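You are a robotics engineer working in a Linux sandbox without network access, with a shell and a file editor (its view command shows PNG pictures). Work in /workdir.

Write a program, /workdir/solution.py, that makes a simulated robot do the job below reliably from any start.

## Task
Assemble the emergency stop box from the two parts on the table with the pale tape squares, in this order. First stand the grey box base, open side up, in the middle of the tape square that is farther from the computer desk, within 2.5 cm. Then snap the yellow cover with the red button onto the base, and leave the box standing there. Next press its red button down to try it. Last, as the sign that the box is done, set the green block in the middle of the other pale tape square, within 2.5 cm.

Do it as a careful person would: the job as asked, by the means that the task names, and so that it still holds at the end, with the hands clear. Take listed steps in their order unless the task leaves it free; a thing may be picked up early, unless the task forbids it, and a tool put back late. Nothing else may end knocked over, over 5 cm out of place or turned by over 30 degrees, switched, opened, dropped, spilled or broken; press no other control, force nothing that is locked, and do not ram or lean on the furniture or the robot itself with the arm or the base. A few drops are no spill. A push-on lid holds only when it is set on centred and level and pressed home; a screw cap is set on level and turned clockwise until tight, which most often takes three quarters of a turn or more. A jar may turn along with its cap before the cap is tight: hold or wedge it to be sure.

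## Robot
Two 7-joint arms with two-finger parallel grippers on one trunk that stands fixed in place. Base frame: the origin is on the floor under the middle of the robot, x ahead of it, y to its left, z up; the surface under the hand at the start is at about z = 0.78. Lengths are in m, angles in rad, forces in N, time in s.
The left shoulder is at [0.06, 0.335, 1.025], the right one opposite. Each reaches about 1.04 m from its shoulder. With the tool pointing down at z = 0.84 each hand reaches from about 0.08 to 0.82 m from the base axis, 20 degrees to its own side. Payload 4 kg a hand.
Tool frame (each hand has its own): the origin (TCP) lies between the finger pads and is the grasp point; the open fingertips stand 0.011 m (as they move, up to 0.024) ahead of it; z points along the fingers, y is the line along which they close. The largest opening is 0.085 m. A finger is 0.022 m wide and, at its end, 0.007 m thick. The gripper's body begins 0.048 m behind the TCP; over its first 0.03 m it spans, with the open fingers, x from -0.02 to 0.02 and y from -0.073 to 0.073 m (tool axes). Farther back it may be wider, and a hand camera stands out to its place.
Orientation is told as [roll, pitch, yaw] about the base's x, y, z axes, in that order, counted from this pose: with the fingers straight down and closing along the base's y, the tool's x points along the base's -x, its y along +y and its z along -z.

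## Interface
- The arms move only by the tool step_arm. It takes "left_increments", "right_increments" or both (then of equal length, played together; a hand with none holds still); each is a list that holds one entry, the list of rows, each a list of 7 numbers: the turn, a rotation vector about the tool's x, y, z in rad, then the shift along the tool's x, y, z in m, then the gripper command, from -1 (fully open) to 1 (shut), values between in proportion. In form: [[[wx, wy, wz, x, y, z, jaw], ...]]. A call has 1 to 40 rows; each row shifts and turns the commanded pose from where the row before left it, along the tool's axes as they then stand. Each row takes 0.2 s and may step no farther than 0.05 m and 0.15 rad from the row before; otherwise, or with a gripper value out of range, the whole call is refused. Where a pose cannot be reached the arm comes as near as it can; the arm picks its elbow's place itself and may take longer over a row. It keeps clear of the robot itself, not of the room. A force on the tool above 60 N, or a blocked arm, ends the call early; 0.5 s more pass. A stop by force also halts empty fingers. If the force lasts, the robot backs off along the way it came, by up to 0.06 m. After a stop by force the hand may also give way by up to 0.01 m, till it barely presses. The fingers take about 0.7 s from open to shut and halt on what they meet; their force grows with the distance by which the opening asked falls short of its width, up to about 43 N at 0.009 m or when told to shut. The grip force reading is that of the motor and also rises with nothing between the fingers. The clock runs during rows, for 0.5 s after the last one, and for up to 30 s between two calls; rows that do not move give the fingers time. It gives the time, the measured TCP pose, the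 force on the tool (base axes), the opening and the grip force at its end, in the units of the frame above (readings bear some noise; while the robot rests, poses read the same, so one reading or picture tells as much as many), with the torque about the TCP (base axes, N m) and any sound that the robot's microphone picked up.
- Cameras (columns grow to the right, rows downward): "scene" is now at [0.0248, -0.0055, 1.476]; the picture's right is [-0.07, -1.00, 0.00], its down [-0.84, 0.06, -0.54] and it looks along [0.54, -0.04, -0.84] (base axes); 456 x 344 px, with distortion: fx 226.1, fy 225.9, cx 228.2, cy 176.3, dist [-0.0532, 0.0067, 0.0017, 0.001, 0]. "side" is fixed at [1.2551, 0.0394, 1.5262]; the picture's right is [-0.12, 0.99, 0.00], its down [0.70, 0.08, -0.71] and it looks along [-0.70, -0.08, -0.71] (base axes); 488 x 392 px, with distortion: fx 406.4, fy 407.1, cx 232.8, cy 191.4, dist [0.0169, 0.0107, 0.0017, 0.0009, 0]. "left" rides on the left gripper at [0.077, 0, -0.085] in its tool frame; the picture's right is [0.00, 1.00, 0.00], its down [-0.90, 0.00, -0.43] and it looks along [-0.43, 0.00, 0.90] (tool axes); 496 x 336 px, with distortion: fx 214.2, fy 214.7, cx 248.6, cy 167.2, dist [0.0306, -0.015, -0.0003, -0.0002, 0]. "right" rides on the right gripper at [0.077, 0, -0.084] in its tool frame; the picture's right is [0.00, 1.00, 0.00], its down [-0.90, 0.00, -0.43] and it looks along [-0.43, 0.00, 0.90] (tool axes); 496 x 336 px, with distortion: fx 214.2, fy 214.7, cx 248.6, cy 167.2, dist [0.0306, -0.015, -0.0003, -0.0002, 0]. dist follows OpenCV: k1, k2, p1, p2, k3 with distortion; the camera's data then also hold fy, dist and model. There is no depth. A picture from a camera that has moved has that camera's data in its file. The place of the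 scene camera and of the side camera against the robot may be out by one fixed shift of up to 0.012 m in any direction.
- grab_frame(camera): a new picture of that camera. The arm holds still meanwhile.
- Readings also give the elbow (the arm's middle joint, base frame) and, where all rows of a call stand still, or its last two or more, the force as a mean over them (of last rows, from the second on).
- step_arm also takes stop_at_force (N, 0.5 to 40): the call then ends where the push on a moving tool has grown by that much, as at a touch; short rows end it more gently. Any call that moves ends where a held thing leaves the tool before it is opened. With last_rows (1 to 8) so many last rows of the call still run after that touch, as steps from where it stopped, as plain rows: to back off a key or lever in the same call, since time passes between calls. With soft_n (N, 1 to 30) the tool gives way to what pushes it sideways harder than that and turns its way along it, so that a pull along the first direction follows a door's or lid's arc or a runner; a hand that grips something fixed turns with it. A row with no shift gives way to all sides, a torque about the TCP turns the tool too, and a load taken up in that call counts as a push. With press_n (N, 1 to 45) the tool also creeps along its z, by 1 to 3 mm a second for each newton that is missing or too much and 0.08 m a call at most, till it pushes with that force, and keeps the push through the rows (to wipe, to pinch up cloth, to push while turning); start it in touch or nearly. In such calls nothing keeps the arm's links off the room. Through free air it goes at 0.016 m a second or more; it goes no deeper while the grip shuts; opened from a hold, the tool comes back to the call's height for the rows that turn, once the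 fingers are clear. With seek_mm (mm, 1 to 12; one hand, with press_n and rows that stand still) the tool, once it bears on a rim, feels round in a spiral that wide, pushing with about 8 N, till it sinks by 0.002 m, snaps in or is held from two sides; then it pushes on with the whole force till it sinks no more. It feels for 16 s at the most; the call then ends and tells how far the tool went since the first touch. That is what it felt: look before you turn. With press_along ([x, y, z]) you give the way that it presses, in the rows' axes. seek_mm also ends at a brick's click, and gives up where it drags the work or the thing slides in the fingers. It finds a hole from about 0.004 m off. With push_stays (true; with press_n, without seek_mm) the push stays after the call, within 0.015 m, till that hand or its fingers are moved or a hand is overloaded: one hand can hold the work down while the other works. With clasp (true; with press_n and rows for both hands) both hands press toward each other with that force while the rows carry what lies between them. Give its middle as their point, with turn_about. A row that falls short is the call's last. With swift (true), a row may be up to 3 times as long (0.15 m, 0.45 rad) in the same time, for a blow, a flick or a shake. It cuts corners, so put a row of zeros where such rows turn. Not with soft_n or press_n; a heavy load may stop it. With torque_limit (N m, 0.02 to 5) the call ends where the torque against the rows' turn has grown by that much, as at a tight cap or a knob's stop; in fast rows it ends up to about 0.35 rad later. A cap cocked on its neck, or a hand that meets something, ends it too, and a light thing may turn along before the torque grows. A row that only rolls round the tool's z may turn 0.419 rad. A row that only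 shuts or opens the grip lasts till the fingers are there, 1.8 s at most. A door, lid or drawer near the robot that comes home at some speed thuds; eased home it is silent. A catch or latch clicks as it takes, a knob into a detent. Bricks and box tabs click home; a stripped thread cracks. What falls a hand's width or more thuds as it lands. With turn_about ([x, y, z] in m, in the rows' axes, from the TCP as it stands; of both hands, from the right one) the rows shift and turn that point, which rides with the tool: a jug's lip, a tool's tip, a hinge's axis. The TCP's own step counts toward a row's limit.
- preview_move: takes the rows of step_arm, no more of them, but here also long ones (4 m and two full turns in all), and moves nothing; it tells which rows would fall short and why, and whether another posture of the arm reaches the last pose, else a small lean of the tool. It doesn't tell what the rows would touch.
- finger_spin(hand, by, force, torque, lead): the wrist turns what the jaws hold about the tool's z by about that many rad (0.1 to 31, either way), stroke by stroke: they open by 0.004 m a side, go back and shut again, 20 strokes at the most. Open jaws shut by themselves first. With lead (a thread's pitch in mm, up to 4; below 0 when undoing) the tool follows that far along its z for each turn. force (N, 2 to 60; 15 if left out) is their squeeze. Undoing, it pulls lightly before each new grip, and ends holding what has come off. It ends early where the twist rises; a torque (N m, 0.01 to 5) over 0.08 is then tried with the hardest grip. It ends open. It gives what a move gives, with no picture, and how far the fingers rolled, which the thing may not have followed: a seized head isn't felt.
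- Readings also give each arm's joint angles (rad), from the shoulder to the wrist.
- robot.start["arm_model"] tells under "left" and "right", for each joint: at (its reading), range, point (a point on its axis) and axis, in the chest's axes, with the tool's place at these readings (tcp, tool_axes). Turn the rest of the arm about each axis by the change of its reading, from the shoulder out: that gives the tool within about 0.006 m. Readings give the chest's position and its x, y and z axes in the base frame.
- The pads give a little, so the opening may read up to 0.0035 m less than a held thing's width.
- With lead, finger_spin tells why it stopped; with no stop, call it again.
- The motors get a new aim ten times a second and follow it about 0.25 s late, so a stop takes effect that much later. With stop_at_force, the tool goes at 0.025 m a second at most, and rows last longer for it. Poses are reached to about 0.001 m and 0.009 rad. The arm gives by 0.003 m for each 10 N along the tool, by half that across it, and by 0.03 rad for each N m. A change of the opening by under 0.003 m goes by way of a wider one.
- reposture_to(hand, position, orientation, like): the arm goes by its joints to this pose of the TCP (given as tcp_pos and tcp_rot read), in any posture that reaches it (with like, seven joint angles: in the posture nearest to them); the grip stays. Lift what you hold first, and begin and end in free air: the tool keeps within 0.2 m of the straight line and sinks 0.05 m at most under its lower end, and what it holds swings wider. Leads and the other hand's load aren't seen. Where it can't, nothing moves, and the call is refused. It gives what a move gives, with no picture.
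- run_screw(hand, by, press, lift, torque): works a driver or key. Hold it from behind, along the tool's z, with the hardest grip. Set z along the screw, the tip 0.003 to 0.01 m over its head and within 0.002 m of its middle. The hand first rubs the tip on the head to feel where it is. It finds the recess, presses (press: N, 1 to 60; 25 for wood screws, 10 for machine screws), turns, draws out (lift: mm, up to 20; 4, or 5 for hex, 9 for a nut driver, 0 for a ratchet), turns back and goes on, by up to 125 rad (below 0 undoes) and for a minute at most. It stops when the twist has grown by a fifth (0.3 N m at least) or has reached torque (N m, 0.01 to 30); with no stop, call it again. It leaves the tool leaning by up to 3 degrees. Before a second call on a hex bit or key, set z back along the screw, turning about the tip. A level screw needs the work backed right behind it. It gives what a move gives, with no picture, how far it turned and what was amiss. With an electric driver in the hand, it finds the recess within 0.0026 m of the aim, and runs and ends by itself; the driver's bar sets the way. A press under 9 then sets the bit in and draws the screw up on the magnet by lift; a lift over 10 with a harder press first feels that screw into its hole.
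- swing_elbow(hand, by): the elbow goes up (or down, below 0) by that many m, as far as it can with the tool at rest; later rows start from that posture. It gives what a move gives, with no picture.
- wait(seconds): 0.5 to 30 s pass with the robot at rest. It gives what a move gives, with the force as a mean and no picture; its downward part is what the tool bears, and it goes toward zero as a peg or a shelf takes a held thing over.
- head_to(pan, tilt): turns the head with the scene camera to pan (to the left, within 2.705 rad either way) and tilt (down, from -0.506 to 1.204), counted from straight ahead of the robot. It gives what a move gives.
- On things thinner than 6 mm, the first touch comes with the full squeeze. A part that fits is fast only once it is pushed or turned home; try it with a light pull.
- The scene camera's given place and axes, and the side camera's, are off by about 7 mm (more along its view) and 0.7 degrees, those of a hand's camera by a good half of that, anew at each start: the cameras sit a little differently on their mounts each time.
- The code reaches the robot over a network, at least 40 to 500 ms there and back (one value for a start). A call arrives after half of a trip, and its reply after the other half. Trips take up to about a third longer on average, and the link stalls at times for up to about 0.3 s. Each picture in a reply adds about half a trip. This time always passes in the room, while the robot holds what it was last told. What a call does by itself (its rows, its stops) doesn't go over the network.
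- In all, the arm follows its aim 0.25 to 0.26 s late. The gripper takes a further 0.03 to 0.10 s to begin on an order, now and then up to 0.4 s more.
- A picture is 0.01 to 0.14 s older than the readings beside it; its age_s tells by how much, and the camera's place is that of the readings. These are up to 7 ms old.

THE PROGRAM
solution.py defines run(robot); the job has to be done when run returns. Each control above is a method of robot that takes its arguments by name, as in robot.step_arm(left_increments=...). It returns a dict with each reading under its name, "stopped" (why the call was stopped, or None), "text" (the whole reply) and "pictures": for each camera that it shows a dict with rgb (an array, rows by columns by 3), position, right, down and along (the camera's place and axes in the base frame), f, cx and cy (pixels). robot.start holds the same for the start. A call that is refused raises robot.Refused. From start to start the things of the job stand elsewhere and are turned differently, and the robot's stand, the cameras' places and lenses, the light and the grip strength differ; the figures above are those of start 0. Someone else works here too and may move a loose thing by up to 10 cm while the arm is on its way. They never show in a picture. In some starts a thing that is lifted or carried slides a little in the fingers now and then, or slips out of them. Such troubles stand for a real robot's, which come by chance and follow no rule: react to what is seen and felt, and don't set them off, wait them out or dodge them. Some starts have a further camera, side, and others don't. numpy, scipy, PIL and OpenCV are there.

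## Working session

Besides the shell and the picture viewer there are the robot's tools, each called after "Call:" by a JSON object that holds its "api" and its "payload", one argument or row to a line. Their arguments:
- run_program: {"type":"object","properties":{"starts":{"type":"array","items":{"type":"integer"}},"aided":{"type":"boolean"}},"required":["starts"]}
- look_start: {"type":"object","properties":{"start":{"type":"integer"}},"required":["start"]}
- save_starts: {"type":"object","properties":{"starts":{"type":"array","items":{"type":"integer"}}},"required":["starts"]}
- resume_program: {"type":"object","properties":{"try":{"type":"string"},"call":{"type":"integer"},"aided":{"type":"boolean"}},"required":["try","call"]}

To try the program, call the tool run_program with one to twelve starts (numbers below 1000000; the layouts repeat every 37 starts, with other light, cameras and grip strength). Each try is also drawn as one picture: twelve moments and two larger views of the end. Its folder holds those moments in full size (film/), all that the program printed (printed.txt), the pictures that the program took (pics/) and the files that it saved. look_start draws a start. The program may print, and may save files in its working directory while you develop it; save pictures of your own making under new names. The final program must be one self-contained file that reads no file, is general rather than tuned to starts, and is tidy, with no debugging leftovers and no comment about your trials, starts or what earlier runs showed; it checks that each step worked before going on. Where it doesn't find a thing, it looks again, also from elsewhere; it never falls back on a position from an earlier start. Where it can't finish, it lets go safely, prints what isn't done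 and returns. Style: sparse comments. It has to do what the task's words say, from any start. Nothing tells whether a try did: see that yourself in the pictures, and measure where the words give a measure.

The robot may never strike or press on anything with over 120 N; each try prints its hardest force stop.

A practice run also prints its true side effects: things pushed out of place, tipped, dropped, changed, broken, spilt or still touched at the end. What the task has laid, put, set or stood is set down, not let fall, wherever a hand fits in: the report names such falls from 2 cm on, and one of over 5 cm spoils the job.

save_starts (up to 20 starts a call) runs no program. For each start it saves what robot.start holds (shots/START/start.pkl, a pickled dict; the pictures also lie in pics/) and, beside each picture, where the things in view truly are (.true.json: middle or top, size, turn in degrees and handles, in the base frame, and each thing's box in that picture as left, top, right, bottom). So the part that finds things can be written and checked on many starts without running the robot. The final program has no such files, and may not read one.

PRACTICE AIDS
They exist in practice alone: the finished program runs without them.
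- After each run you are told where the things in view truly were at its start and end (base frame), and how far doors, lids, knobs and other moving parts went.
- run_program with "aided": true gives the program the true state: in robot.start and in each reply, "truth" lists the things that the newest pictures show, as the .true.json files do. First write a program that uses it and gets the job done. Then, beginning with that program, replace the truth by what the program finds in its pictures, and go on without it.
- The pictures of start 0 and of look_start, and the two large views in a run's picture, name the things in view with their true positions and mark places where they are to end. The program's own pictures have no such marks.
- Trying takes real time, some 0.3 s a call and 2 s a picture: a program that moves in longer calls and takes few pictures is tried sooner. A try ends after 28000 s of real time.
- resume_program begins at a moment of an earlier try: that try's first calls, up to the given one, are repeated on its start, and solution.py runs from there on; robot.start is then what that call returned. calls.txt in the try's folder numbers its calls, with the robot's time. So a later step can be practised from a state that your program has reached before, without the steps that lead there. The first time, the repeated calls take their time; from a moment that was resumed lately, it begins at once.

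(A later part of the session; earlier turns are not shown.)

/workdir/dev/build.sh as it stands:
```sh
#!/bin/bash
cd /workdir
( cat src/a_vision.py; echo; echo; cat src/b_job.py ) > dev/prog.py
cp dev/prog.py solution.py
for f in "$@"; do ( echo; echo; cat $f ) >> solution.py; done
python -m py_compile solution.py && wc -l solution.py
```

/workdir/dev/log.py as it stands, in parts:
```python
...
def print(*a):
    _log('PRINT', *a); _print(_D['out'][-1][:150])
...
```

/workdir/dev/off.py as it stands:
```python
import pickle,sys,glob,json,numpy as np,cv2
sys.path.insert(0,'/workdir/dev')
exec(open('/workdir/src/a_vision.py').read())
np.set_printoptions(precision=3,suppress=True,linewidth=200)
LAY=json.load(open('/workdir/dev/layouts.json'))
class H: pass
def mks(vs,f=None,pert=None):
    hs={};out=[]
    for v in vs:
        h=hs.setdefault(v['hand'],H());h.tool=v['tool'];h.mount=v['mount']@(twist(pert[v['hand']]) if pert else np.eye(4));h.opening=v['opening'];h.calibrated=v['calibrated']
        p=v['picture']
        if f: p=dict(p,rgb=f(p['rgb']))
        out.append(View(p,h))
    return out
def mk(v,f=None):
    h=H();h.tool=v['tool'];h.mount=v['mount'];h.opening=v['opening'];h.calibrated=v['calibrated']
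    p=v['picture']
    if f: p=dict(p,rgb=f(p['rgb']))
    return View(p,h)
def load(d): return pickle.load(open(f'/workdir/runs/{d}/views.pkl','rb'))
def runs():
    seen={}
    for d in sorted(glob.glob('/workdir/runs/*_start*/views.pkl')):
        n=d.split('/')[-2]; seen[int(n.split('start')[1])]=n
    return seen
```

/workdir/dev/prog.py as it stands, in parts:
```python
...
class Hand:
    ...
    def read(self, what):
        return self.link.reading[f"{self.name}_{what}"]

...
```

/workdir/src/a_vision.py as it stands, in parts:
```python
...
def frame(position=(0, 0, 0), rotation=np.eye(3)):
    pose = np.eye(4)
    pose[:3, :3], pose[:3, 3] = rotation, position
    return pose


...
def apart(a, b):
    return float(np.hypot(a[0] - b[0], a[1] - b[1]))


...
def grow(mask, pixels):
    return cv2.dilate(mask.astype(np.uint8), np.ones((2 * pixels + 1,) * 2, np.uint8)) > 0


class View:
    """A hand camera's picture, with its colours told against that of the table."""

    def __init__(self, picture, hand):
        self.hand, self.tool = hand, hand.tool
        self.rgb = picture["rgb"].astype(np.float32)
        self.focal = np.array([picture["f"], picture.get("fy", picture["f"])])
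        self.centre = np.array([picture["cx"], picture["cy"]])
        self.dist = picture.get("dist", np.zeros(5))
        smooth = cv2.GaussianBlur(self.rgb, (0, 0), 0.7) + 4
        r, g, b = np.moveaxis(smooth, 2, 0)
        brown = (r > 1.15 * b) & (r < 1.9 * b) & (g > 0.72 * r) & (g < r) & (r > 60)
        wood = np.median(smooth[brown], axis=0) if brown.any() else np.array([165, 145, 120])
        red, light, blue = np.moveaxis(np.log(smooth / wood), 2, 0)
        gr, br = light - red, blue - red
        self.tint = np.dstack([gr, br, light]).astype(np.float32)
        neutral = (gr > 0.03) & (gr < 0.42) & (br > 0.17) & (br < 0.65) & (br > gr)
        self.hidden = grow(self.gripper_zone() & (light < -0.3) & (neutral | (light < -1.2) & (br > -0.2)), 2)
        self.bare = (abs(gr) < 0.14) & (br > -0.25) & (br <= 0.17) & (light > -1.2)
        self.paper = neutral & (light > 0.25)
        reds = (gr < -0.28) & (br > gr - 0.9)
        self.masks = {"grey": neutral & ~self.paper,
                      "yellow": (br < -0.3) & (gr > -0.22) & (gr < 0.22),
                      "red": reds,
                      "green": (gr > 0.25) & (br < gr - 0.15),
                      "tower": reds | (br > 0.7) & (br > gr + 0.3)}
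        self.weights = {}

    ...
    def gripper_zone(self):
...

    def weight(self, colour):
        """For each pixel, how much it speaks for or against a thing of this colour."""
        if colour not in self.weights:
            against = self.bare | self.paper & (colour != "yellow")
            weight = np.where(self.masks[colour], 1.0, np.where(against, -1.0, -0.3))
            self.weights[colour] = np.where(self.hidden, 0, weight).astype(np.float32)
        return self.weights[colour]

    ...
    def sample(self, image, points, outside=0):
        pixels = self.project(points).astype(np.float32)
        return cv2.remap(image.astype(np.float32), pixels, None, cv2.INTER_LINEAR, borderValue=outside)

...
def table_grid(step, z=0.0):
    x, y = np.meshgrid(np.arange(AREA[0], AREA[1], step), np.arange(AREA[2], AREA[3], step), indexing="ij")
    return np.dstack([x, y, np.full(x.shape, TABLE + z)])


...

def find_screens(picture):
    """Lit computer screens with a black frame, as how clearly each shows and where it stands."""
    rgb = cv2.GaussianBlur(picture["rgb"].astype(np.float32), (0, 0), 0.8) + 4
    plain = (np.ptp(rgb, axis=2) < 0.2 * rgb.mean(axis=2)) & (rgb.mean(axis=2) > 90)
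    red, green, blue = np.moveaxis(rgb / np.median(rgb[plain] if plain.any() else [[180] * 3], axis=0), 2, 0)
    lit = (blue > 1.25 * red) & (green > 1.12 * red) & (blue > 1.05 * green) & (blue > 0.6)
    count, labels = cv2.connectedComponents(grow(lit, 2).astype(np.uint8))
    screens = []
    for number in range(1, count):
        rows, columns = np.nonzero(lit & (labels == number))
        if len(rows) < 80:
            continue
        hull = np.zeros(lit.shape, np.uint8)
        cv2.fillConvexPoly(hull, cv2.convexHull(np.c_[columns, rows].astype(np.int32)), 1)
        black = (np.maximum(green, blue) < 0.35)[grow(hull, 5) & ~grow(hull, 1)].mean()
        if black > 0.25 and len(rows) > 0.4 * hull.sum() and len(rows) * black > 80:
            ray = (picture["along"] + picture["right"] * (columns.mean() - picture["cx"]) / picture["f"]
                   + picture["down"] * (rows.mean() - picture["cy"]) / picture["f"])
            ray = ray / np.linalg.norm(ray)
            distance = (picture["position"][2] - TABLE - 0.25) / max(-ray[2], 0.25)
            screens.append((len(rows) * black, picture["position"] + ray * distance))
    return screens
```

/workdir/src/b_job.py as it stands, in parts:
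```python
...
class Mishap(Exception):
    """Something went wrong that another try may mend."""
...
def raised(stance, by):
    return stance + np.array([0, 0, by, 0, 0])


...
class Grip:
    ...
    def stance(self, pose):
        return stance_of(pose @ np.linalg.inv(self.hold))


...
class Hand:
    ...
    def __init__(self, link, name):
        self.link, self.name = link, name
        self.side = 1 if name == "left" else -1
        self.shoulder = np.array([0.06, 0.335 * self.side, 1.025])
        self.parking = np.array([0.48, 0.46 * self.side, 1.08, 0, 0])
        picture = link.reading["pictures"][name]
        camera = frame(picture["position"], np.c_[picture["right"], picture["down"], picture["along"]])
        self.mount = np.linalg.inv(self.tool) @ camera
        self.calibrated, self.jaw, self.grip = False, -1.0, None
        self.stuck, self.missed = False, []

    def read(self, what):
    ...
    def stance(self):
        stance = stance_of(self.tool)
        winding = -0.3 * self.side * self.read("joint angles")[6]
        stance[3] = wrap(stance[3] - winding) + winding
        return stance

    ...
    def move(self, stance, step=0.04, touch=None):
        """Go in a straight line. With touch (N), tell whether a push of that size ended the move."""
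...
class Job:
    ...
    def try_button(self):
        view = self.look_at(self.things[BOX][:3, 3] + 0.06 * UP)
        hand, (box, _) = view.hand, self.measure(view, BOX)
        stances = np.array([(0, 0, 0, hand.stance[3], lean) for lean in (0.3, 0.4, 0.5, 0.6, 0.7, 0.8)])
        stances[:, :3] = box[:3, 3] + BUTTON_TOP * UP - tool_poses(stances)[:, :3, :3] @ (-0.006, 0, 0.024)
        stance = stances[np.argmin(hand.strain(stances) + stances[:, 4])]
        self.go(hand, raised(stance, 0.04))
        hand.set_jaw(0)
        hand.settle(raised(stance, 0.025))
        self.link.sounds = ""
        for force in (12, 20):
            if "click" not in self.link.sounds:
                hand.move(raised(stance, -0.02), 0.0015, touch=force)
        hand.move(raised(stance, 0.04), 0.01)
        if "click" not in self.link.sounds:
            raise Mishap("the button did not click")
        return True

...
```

View /workdir/dev/m1.png

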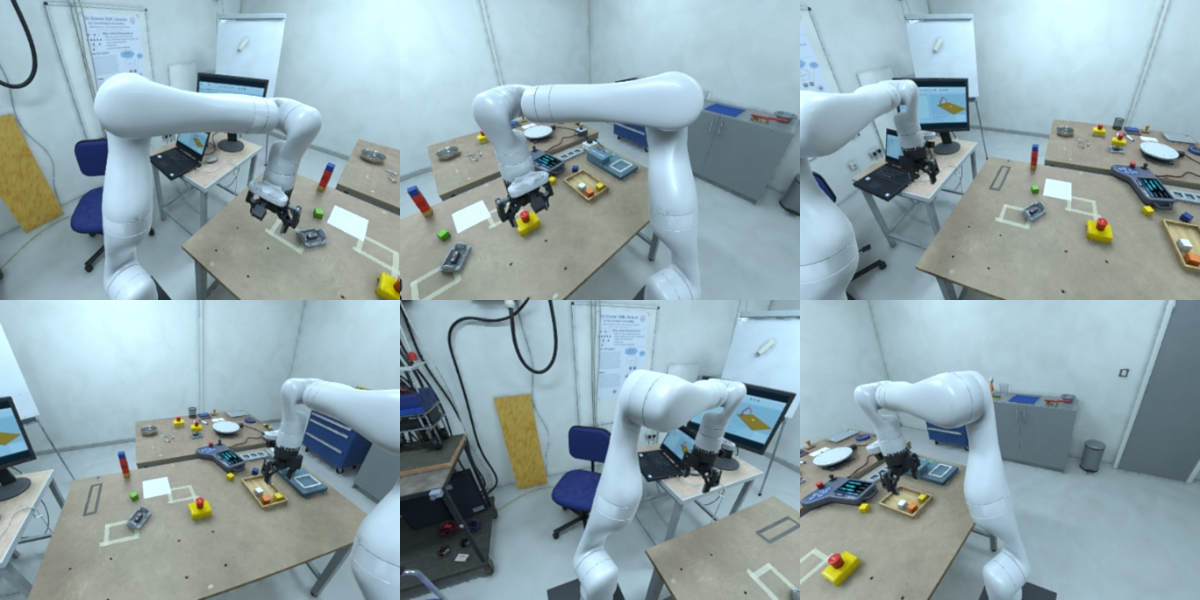

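```bash
cd /workdir; cat > dev/ts.py <<'E'
import sys,json,glob,warnings,re
sys.path[:0]=['dev']
import prog
from prog import *
warnings.simplefilter('ignore')
src=open('src/a_vision.py').read();src=src[src.index('def find_screens'):]
def variant(new):
    a=src.index('    plain =');b=src.index('    lit =')
    g=dict(vars(prog));exec(src[:a]+new+src[b:],g);return g['find_screens']
F={'old':find_screens,
 'half':variant("    light = rgb.mean(axis=2)\n    red, green, blue = np.moveaxis(rgb / np.median(rgb[light >= np.median(light)], axis=0), 2, 0)\n"),
 'p30':variant("    light = rgb.mean(axis=2)\n    red, green, blue = np.moveaxis(rgb / np.median(rgb[light >= np.percentile(light,30)], axis=0), 2, 0)\n"),
 'upper':variant("    red, green, blue = np.moveaxis(rgb / np.median(rgb[:len(rgb)//2], axis=(0,1)), 2, 0)\n")}
def pic(f):
    j=json.load(open(f[:-4]+'.json'));j={k:(np.array(v) if isinstance(v,list) else v) for k,v in j.items()}
    j['rgb']=cv2.imread(f)[...,::-1];return j
seen={}
for d in sorted(glob.glob('runs/0[12]*_start*')): seen[d.split('start')[1]]=d
P=[(d,[pic(f) for f in sorted(glob.glob(d+'/pics/*scene.png'))[1:]]) for d in seen.values()]
print(len(P),sum(len(p) for _,p in P))
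for cast in [(1,1,1),(0.88,1,1.12),(1.12,1,0.88),(0.7,0.7,0.7),(1.25,1.25,1.25)]:
  out=[]
  for name,f in F.items():
    first=hits=none=0;false=[]
    for d,ps in P:
        r=[f(dict(p,rgb=np.clip(p['rgb']*np.array(cast),0,255))) for p in ps]
        good=[any(s[1][1]>0.5 and 0.3<s[1][0]<1.1 for s in x) for x in r]
        hits+=sum(good);first+=any(good[:2]);none+=not any(good)
        false+=[(d[5:],round(s[0]),s[1].round(1).tolist()) for x in r for s in x if not(s[1][1]>0.5 and 0.2<s[1][0]<1.2)]
    print(cast,name,'first round',first,'hits',hits,'none',none,'false',len(false),false[:3])
E
timeout 570 python3 dev/ts.py
```

```text
80 168
(1, 1, 1) old first round 76 hits 79 none 2 false 31 [('016_start0', 215, [1.6, 1.2, 1.1]), ('014_start3', 108, [1.5, 1.3, 1.1]), ('011_start35', 136, [1.5, 1.3, 1.1])]
(1, 1, 1) half first round 77 hits 81 none 2 false 37 [('016_start0', 227, [1.6, 1.2, 1.1]), ('014_start3', 113, [1.5, 1.3, 1.1]), ('011_start35', 137, [1.5, 1.3, 1.1])]
(1, 1, 1) p30 first round 77 hits 80 none 2 false 36 [('016_start0', 231, [1.6, 1.2, 1.1]), ('014_start3', 116, [1.5, 1.3, 1.1]), ('011_start35', 139, [1.5, 1.3, 1.1])]
(1, 1, 1) upper first round 76 hits 80 none 3 false 37 [('016_start0', 211, [1.6, 1.2, 1.1]), ('014_start3', 106, [1.5, 1.3, 1.1]), ('011_start35', 136, [1.5, 1.3, 1.1])]
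(0.88, 1, 1.12) old first round 60 hits 61 none 19 false 26 [('016_start0', 237, [1.6, 1.2, 1.1]), ('014_start3', 128, [1.5, 1.3, 1.1]), ('011_start35', 148, [1.5, 1.3, 1.1])]
(0.88, 1, 1.12) half first round 76 hits 80 none 3 false 37 [('016_start0', 226, [1.6, 1.2, 1.1]), ('014_start3', 112, [1.5, 1.3, 1.1]), ('011_start35', 133, [1.5, 1.3, 1.1])]
(0.88, 1, 1.12) p30 first round 77 hits 80 none 2 false 36 [('016_start0', 233, [1.6, 1.2, 1.1]), ('014_start3', 114, [1.5, 1.3, 1.1]), ('011_start35', 135, [1.5, 1.3, 1.1])]
(0.88, 1, 1.12) upper first round 76 hits 80 none 3 false 37 [('016_start0', 211, [1.6, 1.2, 1.1]), ('014_start3', 105, [1.5, 1.3, 1.1]), ('011_start35', 133, [1.5, 1.3, 1.1])]
(1.12, 1, 0.88) old first round 47 hits 51 none 32 false 20 [('016_start0', 109, [1.6, 1.2, 1.1]), ('011_start35', 118, [1.5, 1.3, 1.1]), ('013_start39', 293, [1.6, 1.2, 1.1])]
(1.12, 1, 0.88) half first round 77 hits 81 none 2 false 37 [('016_start0', 228, [1.6, 1.2, 1.1]), ('014_start3', 113, [1.5, 1.3, 1.1]), ('011_start35', 138, [1.5, 1.3, 1.1])]
(1.12, 1, 0.88) p30 first round 77 hits 80 none 2 false 36 [('016_start0', 233, [1.6, 1.2, 1.1]), ('014_start3', 116, [1.5, 1.3, 1.1]), ('011_start35', 140, [1.5, 1.3, 1.1])]
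(1.12, 1, 0.88) upper first round 76 hits 80 none 3 false 37 [('016_start0', 212, [1.6, 1.2, 1.1]), ('014_start3', 107, [1.5, 1.3, 1.1]), ('011_start35', 136, [1.5, 1.3, 1.1])]
(0.7, 0.7, 0.7) old first round 75 hits 78 none 3 false 32 [('016_start0', 212, [1.6, 1.2, 1.1]), ('014_start3', 108, [1.5, 1.3, 1.1]), ('011_start35', 135, [1.5, 1.3, 1.1])]
(0.7, 0.7, 0.7) half first round 76 hits 80 none 3 false 37 [('016_start0', 226, [1.6, 1.2, 1.1]), ('014_start3', 111, [1.5, 1.3, 1.1]), ('011_start35', 136, [1.5, 1.3, 1.1])]
(0.7, 0.7, 0.7) p30 first round 77 hits 80 none 2 false 36 [('016_start0', 230, [1.6, 1.2, 1.1]), ('014_start3', 116, [1.5, 1.3, 1.1]), ('011_start35', 139, [1.5, 1.3, 1.1])]
(0.7, 0.7, 0.7) upper first round 76 hits 80 none 3 false 36 [('016_start0', 210, [1.6, 1.2, 1.1]), ('014_start3', 106, [1.5, 1.3, 1.1]), ('011_start35', 133, [1.5, 1.3, 1.1])]
(1.25, 1.25, 1.25) old first round 77 hits 81 none 2 false 33 [('016_start0', 210, [1.6, 1.2, 1.1]), ('014_start3', 107, [1.5, 1.3, 1.1]), ('011_start35', 127, [1.5, 1.3, 1.1])]
(1.25, 1.25, 1.25) half first round 77 hits 81 none 2 false 33 [('016_start0', 227, [1.6, 1.2, 1.1]), ('014_start3', 110, [1.5, 1.3, 1.1]), ('011_start35', 127, [1.5, 1.3, 1.1])]
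(1.25, 1.25, 1.25) p30 first round 77 hits 80 none 2 false 34 [('016_start0', 230, [1.6, 1.2, 1.1]), ('014_start3', 111, [1.5, 1.3, 1.1]), ('011_start35', 130, [1.5, 1.3, 1.1])]
(1.25, 1.25, 1.25) upper first round 76 hits 80 none 3 false 34 [('016_start0', 208, [1.6, 1.2, 1.1]), ('014_start3', 105, [1.5, 1.3, 1.1]), ('011_start35', 127, [1.5, 1.3, 1.1])]
```

```bash
cd /workdir; python3 - <<'E'
s=open('src/a_vision.py').read()
a=s.index('    plain =');b=s.index('    lit =')
s=s[:a]+'''    light = rgb.mean(axis=2)
    red, green, blue = np.moveaxis(rgb / np.median(rgb[light >= np.median(light)], axis=0), 2, 0)
'''+s[b:]
old="        black = (np.maximum(green, blue) < 0.35)[grow(hull, 5) & ~grow(hull, 1)].mean()\n"
new='''        border = grow(hull, 5) & ~grow(hull, 1)
        black = (border & (np.maximum(green, blue) < 0.35)).sum() / max(border.sum(), 1)
'''
assert old in s
s=s.replace(old,new)
open('src/a_vision.py','w').write(s)
E
dev/build.sh; cat > dev/ts2.py <<'E'
import sys,json,glob
sys.path[:0]=['dev']
from prog import *
L=json.load(open('dev/layouts2.json'))
def pic(f):
    j=json.load(open(f[:-4]+'.json'));j={k:(np.array(v) if isinstance(v,list) else v) for k,v in j.items()}
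    j['rgb']=cv2.imread(f)[...,::-1];return j
seen={}
for d in sorted(glob.glob('runs/0[12]*_start*')): seen[d.split('start')[1]]=d
P=[(int(s),d,[pic(f) for f in sorted(glob.glob(d+'/pics/*scene.png'))[1:]]) for s,d in seen.items()]
for cast in [(1,1,1),(0.85,1,1.15),(1.15,1,0.85),(1,1.1,1),(0.65,0.65,0.65),(1.3,1.3,1.3)]:
    none=[];wrong=[];margin=9
    for s,d,ps in P:
        o=L[str(s%37)]
        r=[x for p in ps for x in find_screens(dict(p,rgb=np.clip(p['rgb']*np.array(cast),0,255)))]
        if not r: none.append((s,len(ps)))
        for q,at in r:
            m=apart(o['box_sq'],at)-apart(o['block_sq'],at);margin=min(margin,m)
            if m<0: wrong.append((s,round(q),at.round(1).tolist()))
    print(cast,'none',none,'wrong',wrong,'least margin',round(margin,2))
E
timeout 560 python3 dev/ts2.py
```

```text
1266 solution.py
(1, 1, 1) none [] wrong [(252, 86, [0.5, -0.6, 1.0])] least margin -0.21
(0.85, 1, 1.15) none [] wrong [(252, 86, [0.5, -0.6, 1.0])] least margin -0.21
(1.15, 1, 0.85) none [] wrong [(252, 87, [0.5, -0.6, 1.0])] least margin -0.21
(1, 1.1, 1) none [] wrong [(252, 86, [0.5, -0.6, 1.0])] least margin -0.21
(0.65, 0.65, 0.65) none [] wrong [] least margin 0.13
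(1.3, 1.3, 1.3) none [] wrong [] least margin 0.13
```

```bash
cd /workdir; cat > dev/ts3.py <<'E'
exec(open('dev/ts2.py').read().split('for cast in')[0])
import prog
src=open('src/a_vision.py').read();g=dict(vars(prog))
exec(src[src.index('def find_screens'):].replace('len(rows) * black > 80','True').replace('len(rows) < 80','len(rows) < 30'),g)
true=[];false=[]
for s,d,ps in P:
    ps=ps+[pic(d+'/pics/000_scene.png')]
    r=[g['find_screens'](p) for p in ps]
    true.append(round(max([q for x in r[:2] for q,at in x if at[1]>0.5],default=0)))
    false+=[(round(q),s,n,at.round(1).tolist()) for n,x in enumerate(r) for q,at in x if at[1]<=0.5]
print(sorted(true));print(sorted(false,reverse=True)[:12],len(false))
s,d,ps=[x for x in P if x[0]==252][0]
print([[(round(q),at.round(1).tolist()) for q,at in find_screens(p)] for p in ps])
E
python3 dev/ts3.py
```

```text
[0, 94, 102, 113, 125, 133, 137, 138, 147, 149, 158, 166, 168, 174, 180, 198, 200, 200, 203, 213, 216, 217, 217, 221, 226, 235, 237, 238, 246, 248, 250, 250, 257, 259, 259, 259, 262, 266, 268, 271, 273, 288, 293, 293, 302, 304, 306, 309, 313, 314, 315, 318, 319, 330, 338, 339, 343, 346, 348, 352, 353, 354, 355, 359, 366, 377, 378, 381, 396, 427, 447, 454, 475, 499, 508, 523, 1385, 1590, 1696, 1726]
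[(107, 104, 2, [0.8, -0.3, 1.0]), (105, 234, 2, [0.8, -0.3, 1.0]), (86, 252, 3, [0.5, -0.6, 1.0]), (70, 101, 2, [0.7, -0.3, 1.0]), (63, 35, 2, [0.8, -0.2, 1.0]), (49, 38, 2, [0.7, -0.3, 1.0]), (37, 100, 5, [0.6, -0.5, 1.0]), (36, 222, 2, [0.7, -0.3, 1.0]), (28, 55, 2, [0.7, -0.3, 1.0]), (20, 13, 2, [0.7, -0.3, 1.0]), (17, 239, 2, [0.8, -0.3, 1.0]), (15, 103, 2, [0.7, -0.3, 1.0])] 13
[[(235, [1.6, 1.2, 1.1]), (130, [0.7, 0.7, 1.0])], [], [(844, [1.4, 1.0, 1.0]), (147, [0.7, 0.8, 1.0])], [(584, [1.3, 0.7, 1.0]), (86, [0.5, -0.6, 1.0])], [(857, [1.4, 0.9, 1.0]), (354, [0.7, 0.8, 1.0])], []]
```

```bash
cd /workdir; sed -i 's/len(rows) \* black > 80:/len(rows) * black > 180:/' src/a_vision.py; dev/build.sh; cat > dev/tw.py <<'E'
import sys,json,glob
sys.path[:0]=['dev']
from prog import *
np.set_printoptions(precision=2,suppress=True,linewidth=200)
seen={}
for d in sorted(glob.glob('runs/0[12]*_start*')): seen[d.split('start')[1]]=d
R=[]
for s,d in seen.items():
    for cam in ('left','right'):
        fs=sorted(glob.glob(f'{d}/pics/*_{cam}.png'))[3:6]
        for f in fs[:1]:
            im=cv2.GaussianBlur(cv2.imread(f)[...,::-1].astype(np.float32),(0,0),0.7)+4
            h,w=im.shape[:2];m=np.median(im[int(h*.15):int(h*.55),int(w*.25):int(w*.75)].reshape(-1,3),axis=0)
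            r,g,b=np.moveaxis(im,2,0);brown=(r>1.15*b)&(r<1.9*b)&(g>0.72*r)&(g<r)&(r>60)
            R.append((m[0]/m[2],m[1]/m[0],m[0],brown.mean(),int(s),cam=='left'))
R=np.array(R);print(len(R))
for i,n in enumerate(['r/b','g/r','r','brown share']): print(n,np.percentile(R[:,i],[0,2,10,50,90,98,100]))
print(R[np.argsort(R[:,3])[:5]])
E
python3 dev/tw.py; sed -n 1,40p dev/t5.py | cut -c1-200
```

```text
1266 solution.py
160
r/b [1.16 1.2  1.28 1.38 1.51 1.58 1.6 ]
g/r [0.8  0.81 0.85 0.88 0.91 0.94 0.96]
r [105.66 127.37 142.71 163.62 186.92 202.93 209.12]
brown share [0.21 0.68 0.72 0.77 0.81 0.83 0.83]
[[  1.16   0.96 142.71   0.21 224.     0.  ]
 [  1.49   0.86 154.58   0.62  16.     1.  ]
 [  1.28   0.91 105.66   0.65  38.     1.  ]
 [  1.24   0.94 143.37   0.68  42.     0.  ]
 [  1.27   0.89 209.12   0.69 237.     1.  ]]
exec(open('/workdir/dev/off.py').read())
from multiprocessing import Pool
def cands(views,shape):
    colours = {colour for colour, _ in shape.parts}
    grid = table_grid(0.005, shape.middle)
    seen = sum(view.sample(~view.hidden, grid) for view in views)
    hits = sum(view.sample(np.any([view.masks[c] for c in colours], axis=0) & ~view.hidden, grid) for view in views)
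    size = shape.solids[0][0] / 0.005
    share = hits / np.maximum(seen, 1)
    score = ndimage.gaussian_filter(share, 0.5 * size) - ndimage.gaussian_filter(share, 1.5 * size)
    return [(k,g,*fit_outline(g, shape, grid[cell][:2])) for k,cell in enumerate(peaks(score, int(3 * size), 8, 0.12)) for g in by_camera(views)]
def red(g,p):
    x,y=np.mgrid[-0.01:0.0101:0.002,-0.01:0.0101:0.002]
    pts=apply(p,np.dstack([x,y,0*x+0.028]))
    return min(float(v.sample(v.tint[...,0],pts).min()) for v in g)
def job(a):
    s,d=a
    W=mks(load(d)[:4]);o=LAY[str(s%37)];out=[]
    for sh,n in ((BASE,'base'),(COVER,'cover'),(BLOCK,'block')):
        C=cands(W,sh);t=[c for c in C if apart(c[2][:3,3],o[n])<0.03];f=[c for c in C if apart(c[2][:3,3],o[n])>=0.03]
        out.append(f"{n} rank {[c[0] for c in t][:1]} true {[round(c[3],2) for c in t]} false {max([round(c[3],2) for c in f]+[0])}")
        if sh is BASE: out.append(f"red {[round(red(c[1],c[2]),2) for c in t]} vs {min([round(red(c[1],c[2]),2) for c in f if c[3]>0.45]+[0])}")
    return s,' | '.join(out)
with Pool(2) as P:
    for r in P.map(job,sorted(runs().items())): print(*r)
```

```bash
cd /workdir; cp dev/prog.py dev/prog_old.py; cp -r src src_v2; python3 - <<'E'
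s=open('src/a_vision.py').read()
a=s.index("        smooth = cv2.GaussianBlur(self.rgb, (0, 0), 0.7) + 4\n");b=s.index("        self.paper = ")
s=s[:a]+'''        zone = self.gripper_zone()
        self.tint = self.tint_against_wood(zone)
        gr, br, light = np.moveaxis(self.tint, 2, 0)
        neutral = (gr > 0.03) & (gr < 0.42) & (br > 0.17) & (br < 0.65) & (br > gr)
        self.hidden = grow(zone & (light < -0.3) & (neutral | (light < -1.2) & (br > -0.2)), 2)
        self.bare = is_wood(self.tint)
'''+s[b:]
s=s.replace('''class View:
''','''def is_wood(tint):
    return (abs(tint[..., 0]) < 0.14) & (tint[..., 1] > -0.25) & (tint[..., 1] <= 0.17) & (tint[..., 2] > -1.2)


class View:
''')
s=s.replace('''    def weight(self, colour):
''','''    def tint_against_wood(self, zone):
        """For each pixel: green over red, blue over red and lightness, as logarithms that are 0 for the wood."""
        red, green, blue = np.moveaxis(np.log(cv2.GaussianBlur(self.rgb, (0, 0), 0.7) + 4), 2, 0)
        tint, grid = np.dstack([green - red, blue - red, green]), table_grid(0.02)
        top = self.sample(tint, grid)[self.sample(~zone, grid) > 0.9]
        wood = np.median(top if len(top) else tint[~zone], axis=0)
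        return tint - np.median(np.vstack([wood, tint[is_wood(tint - wood)]]), axis=0)

    def weight(self, colour):
''')
open('src/a_vision.py','w').write(s)
E
dev/build.sh; cat > dev/tw2.py <<'E'
import sys,glob,pickle,numpy as np
sys.path[:0]=['dev']
import prog,prog_old
from multiprocessing import Pool
np.set_printoptions(precision=3,suppress=True,linewidth=200)
class H: pass
def job(f):
    out=[]
    for i,v in enumerate(pickle.load(open(f,'rb'))):
        h=H();h.tool=v['tool'];h.mount=v['mount'];h.opening=v['opening'];h.calibrated=v['calibrated']
        a,b=prog.View(v['picture'],h),prog_old.View(v['picture'],h)
        out.append((*(a.tint-b.tint)[100,100],f.split('/')[1],i,v['held']))
    return out
with Pool(2) as P: R=sum(P.map(job,sorted(glob.glob('runs/01[3-8]_*/views.pkl'))),[])
D=np.array([r[:3] for r in R]);print(len(D),np.percentile(D,[0,1,50,99,100],axis=0))
for i in np.argsort(-abs(D/[0.05,0.05,0.15]).max(1))[:10]: print(D[i],R[i][3:])
E
timeout 570 python3 dev/tw2.py
```

```text
1274 solution.py
1627 [[-0.117 -0.229 -0.041]
 [-0.003 -0.008 -0.011]
 [ 0.    -0.001  0.   ]
 [ 0.007  0.009  0.003]
 [ 0.022  0.027  0.028]]
[-0.117 -0.229 -0.041] ('016_start0', 31, None)
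[ 0.01   0.027 -0.017] ('014_start20', 0, None)
[ 0.022  0.026 -0.016] ('016_start0', 32, None)
[ 0.014  0.026 -0.018] ('014_start20', 1, None)
[-0.    -0.018 -0.005] ('017_start95', 11, None)
[ 0.005  0.015 -0.016] ('014_start17', 0, None)
[ 0.01   0.014 -0.008] ('014_start17', 1, None)
[ 0.001  0.014 -0.003] ('017_start98', 25, None)
[ 0.007  0.013 -0.015] ('016_start0', 1, None)
[0.005 0.013 0.002] ('017_start98', 26, 'green block')
```

```bash
cd /workdir; python3 - <<'E'
import pickle,cv2,numpy as np
V=pickle.load(open('runs/016_start0/views.pkl','rb'))
for i in (31,32): print(V[i]['hand'],V[i]['tool'][:3,3].round(2),V[i]['tool'][:3,2].round(2))
cv2.imwrite('dev/m1.png',np.hstack([V[i]['picture']['rgb'] for i in (31,32)])[...,::-1])
E
```

```text
left [0.85 0.16 0.91] [ 0.73  0.55 -0.41]
left [0.89 0.19 0.81] [ 0.77  0.49 -0.41]
```

View /workdir/dev/m1.png

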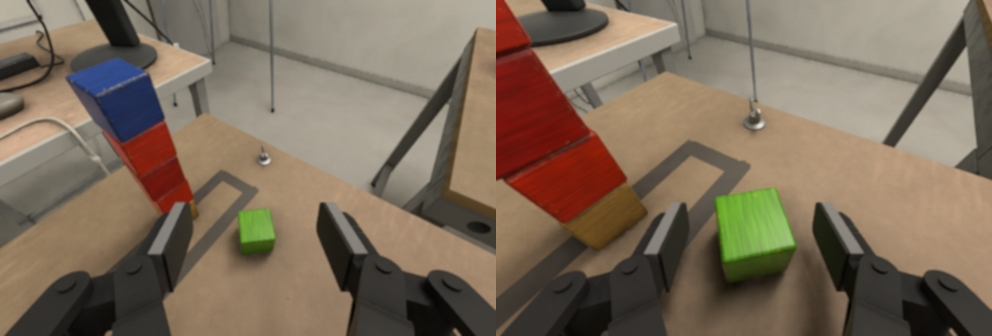

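```bash
cd /workdir; python3 - <<'E'
s=open('src/a_vision.py').read()
a=s.index("    def tint_against_wood(");b=s.index("    def weight(self, colour):")
s=s[:a]+'''    def tint_against_wood(self, zone):
        """For each pixel: green over red, blue over red and lightness, as logarithms that are 0 for the wood."""
        red, green, blue = np.moveaxis(np.log(cv2.GaussianBlur(self.rgb, (0, 0), 0.7) + 4), 2, 0)
        tint = np.dstack([green - red, blue - red, green])
        if self.hand.wood is None:  # a camera's first picture is from high above the table
            grid = table_grid(0.02)
            top = self.sample(tint, grid)[self.sample(~zone, grid) > 0.9]
            self.hand.wood = np.median(top if len(top) else tint[~zone], axis=0)
        return tint - np.median(np.vstack([self.hand.wood, tint[is_wood(tint - self.hand.wood)]]), axis=0)

'''+s[b:]
open('src/a_vision.py','w').write(s)
s=open('src/b_job.py').read()
old='''        self.calibrated, self.jaw, self.grip = False, -1.0, None
        self.stuck, self.missed = False, []
'''
new='''        self.calibrated, self.wood = False, None
        self.jaw, self.grip = -1.0, None
        self.stuck, self.missed = False, []
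'''
assert old in s
open('src/b_job.py','w').write(s.replace(old,new))
E
dev/build.sh; cat > dev/tw2.py <<'E'
import sys,glob,pickle,json,numpy as np,cv2
sys.path[:0]=['dev']
import prog,prog_old
from prog import *
from multiprocessing import Pool
np.set_printoptions(precision=3,suppress=True,linewidth=200)
class H: pass
def job(f):
    out=[];d=f.rsplit('/',1)[0];V=pickle.load(open(f,'rb'));wood={}
    for n in ('left','right'):
        v=[v for v in V if v['hand']==n][0];j=json.load(open(f'{d}/pics/000_{n}.json'))
        j={k:(np.array(x) if isinstance(x,list) else x) for k,x in j.items()};j['rgb']=cv2.imread(f'{d}/pics/000_{n}.png')[...,::-1]
        h=H();h.mount=v['mount'];h.opening=0.085;h.wood=None
        h.tool=frame(j['position'],np.c_[j['right'],j['down'],j['along']])@np.linalg.inv(h.mount)
        View(j,h);wood[n]=h.wood
    for i,v in enumerate(V):
        h=H();h.tool=v['tool'];h.mount=v['mount'];h.opening=v['opening'];h.calibrated=v['calibrated'];h.wood=wood[v['hand']]
        a,b=View(v['picture'],h),prog_old.View(v['picture'],h)
        r,g,bl=np.log(cv2.GaussianBlur(a.rgb,(0,0),0.7)+4)[100,100]
        out.append((*(a.tint-b.tint)[100,100],*(np.array([g-r,bl-r,g])-a.tint[100,100]-h.wood),f.split('/')[1],i,v['held']))
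    return out
with Pool(2) as P: R=sum(P.map(job,sorted(glob.glob('runs/01[3-8]_*/views.pkl'))),[])
D=np.array([r[:6] for r in R]);print(len(D),'new-old | refined-seed\n',np.percentile(D,[0,1,50,99,100],axis=0))
E
timeout 400 python3 dev/tw2.py
cat > dev/tw3.py <<'E'
import sys,glob,pickle,numpy as np
sys.path[:0]=['dev']
from prog import *
D=[]
for s in range(37):
    class R: start=pickle.load(open(f'shots/{s}/start.pkl','rb'))
    J=Job(R)
    for v in J.views:
        r,g,b=np.log(cv2.GaussianBlur(v.rgb,(0,0),0.7)+4)[100,100]
        D.append([*(np.array([g-r,b-r,g])-v.tint[100,100]-v.hand.wood),v.bare.mean(),v.tint.dtype==np.float32])
print(np.percentile(np.array(D,float),[0,50,100],axis=0).round(3))
E
python3 dev/tw3.py
```

```text
1277 solution.py
1627 new-old | refined-seed
 [[-0.008 -0.018 -0.026 -0.027 -0.035 -0.368]
 [-0.003 -0.008 -0.01  -0.022 -0.029 -0.214]
 [ 0.    -0.001  0.    -0.004 -0.003  0.005]
 [ 0.007  0.009  0.003  0.002  0.009  0.161]
 [ 0.023  0.027  0.028  0.007  0.021  0.196]]
[[-0.004 -0.007 -0.014  0.272  1.   ]
 [-0.001 -0.001  0.005  0.671  1.   ]
 [ 0.001  0.004  0.054  0.815  1.   ]]
```

```bash
cd /workdir; python3 - <<'E'
s=open('src/b_job.py').read()
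old='''        hand.move(raised(stance, 0.04), 0.01)
        if "click" not in self.link.sounds:
            raise Mishap("the button did not click")
'''
new='''        felt_down = -0.006 < hand.stance[2] - stance[2] < 0
        hand.move(raised(stance, 0.04), 0.01)
        if "click" not in self.link.sounds and not felt_down:
            raise Mishap("the button did not go down")
'''
assert old in s
open('src/b_job.py','w').write(s.replace(old,new))
E
dev/build.sh; awk 'length>120' solution.py; python3 dev/tw3.py; md5sum solution.py
```

```text
1278 solution.py
[[-0.004 -0.007 -0.014  0.272  1.   ]
 [-0.001 -0.001  0.005  0.671  1.   ]
 [ 0.001  0.004  0.054  0.815  1.   ]]
2e7d07bc95150d43e4d691df7f974f6c  solution.py
```

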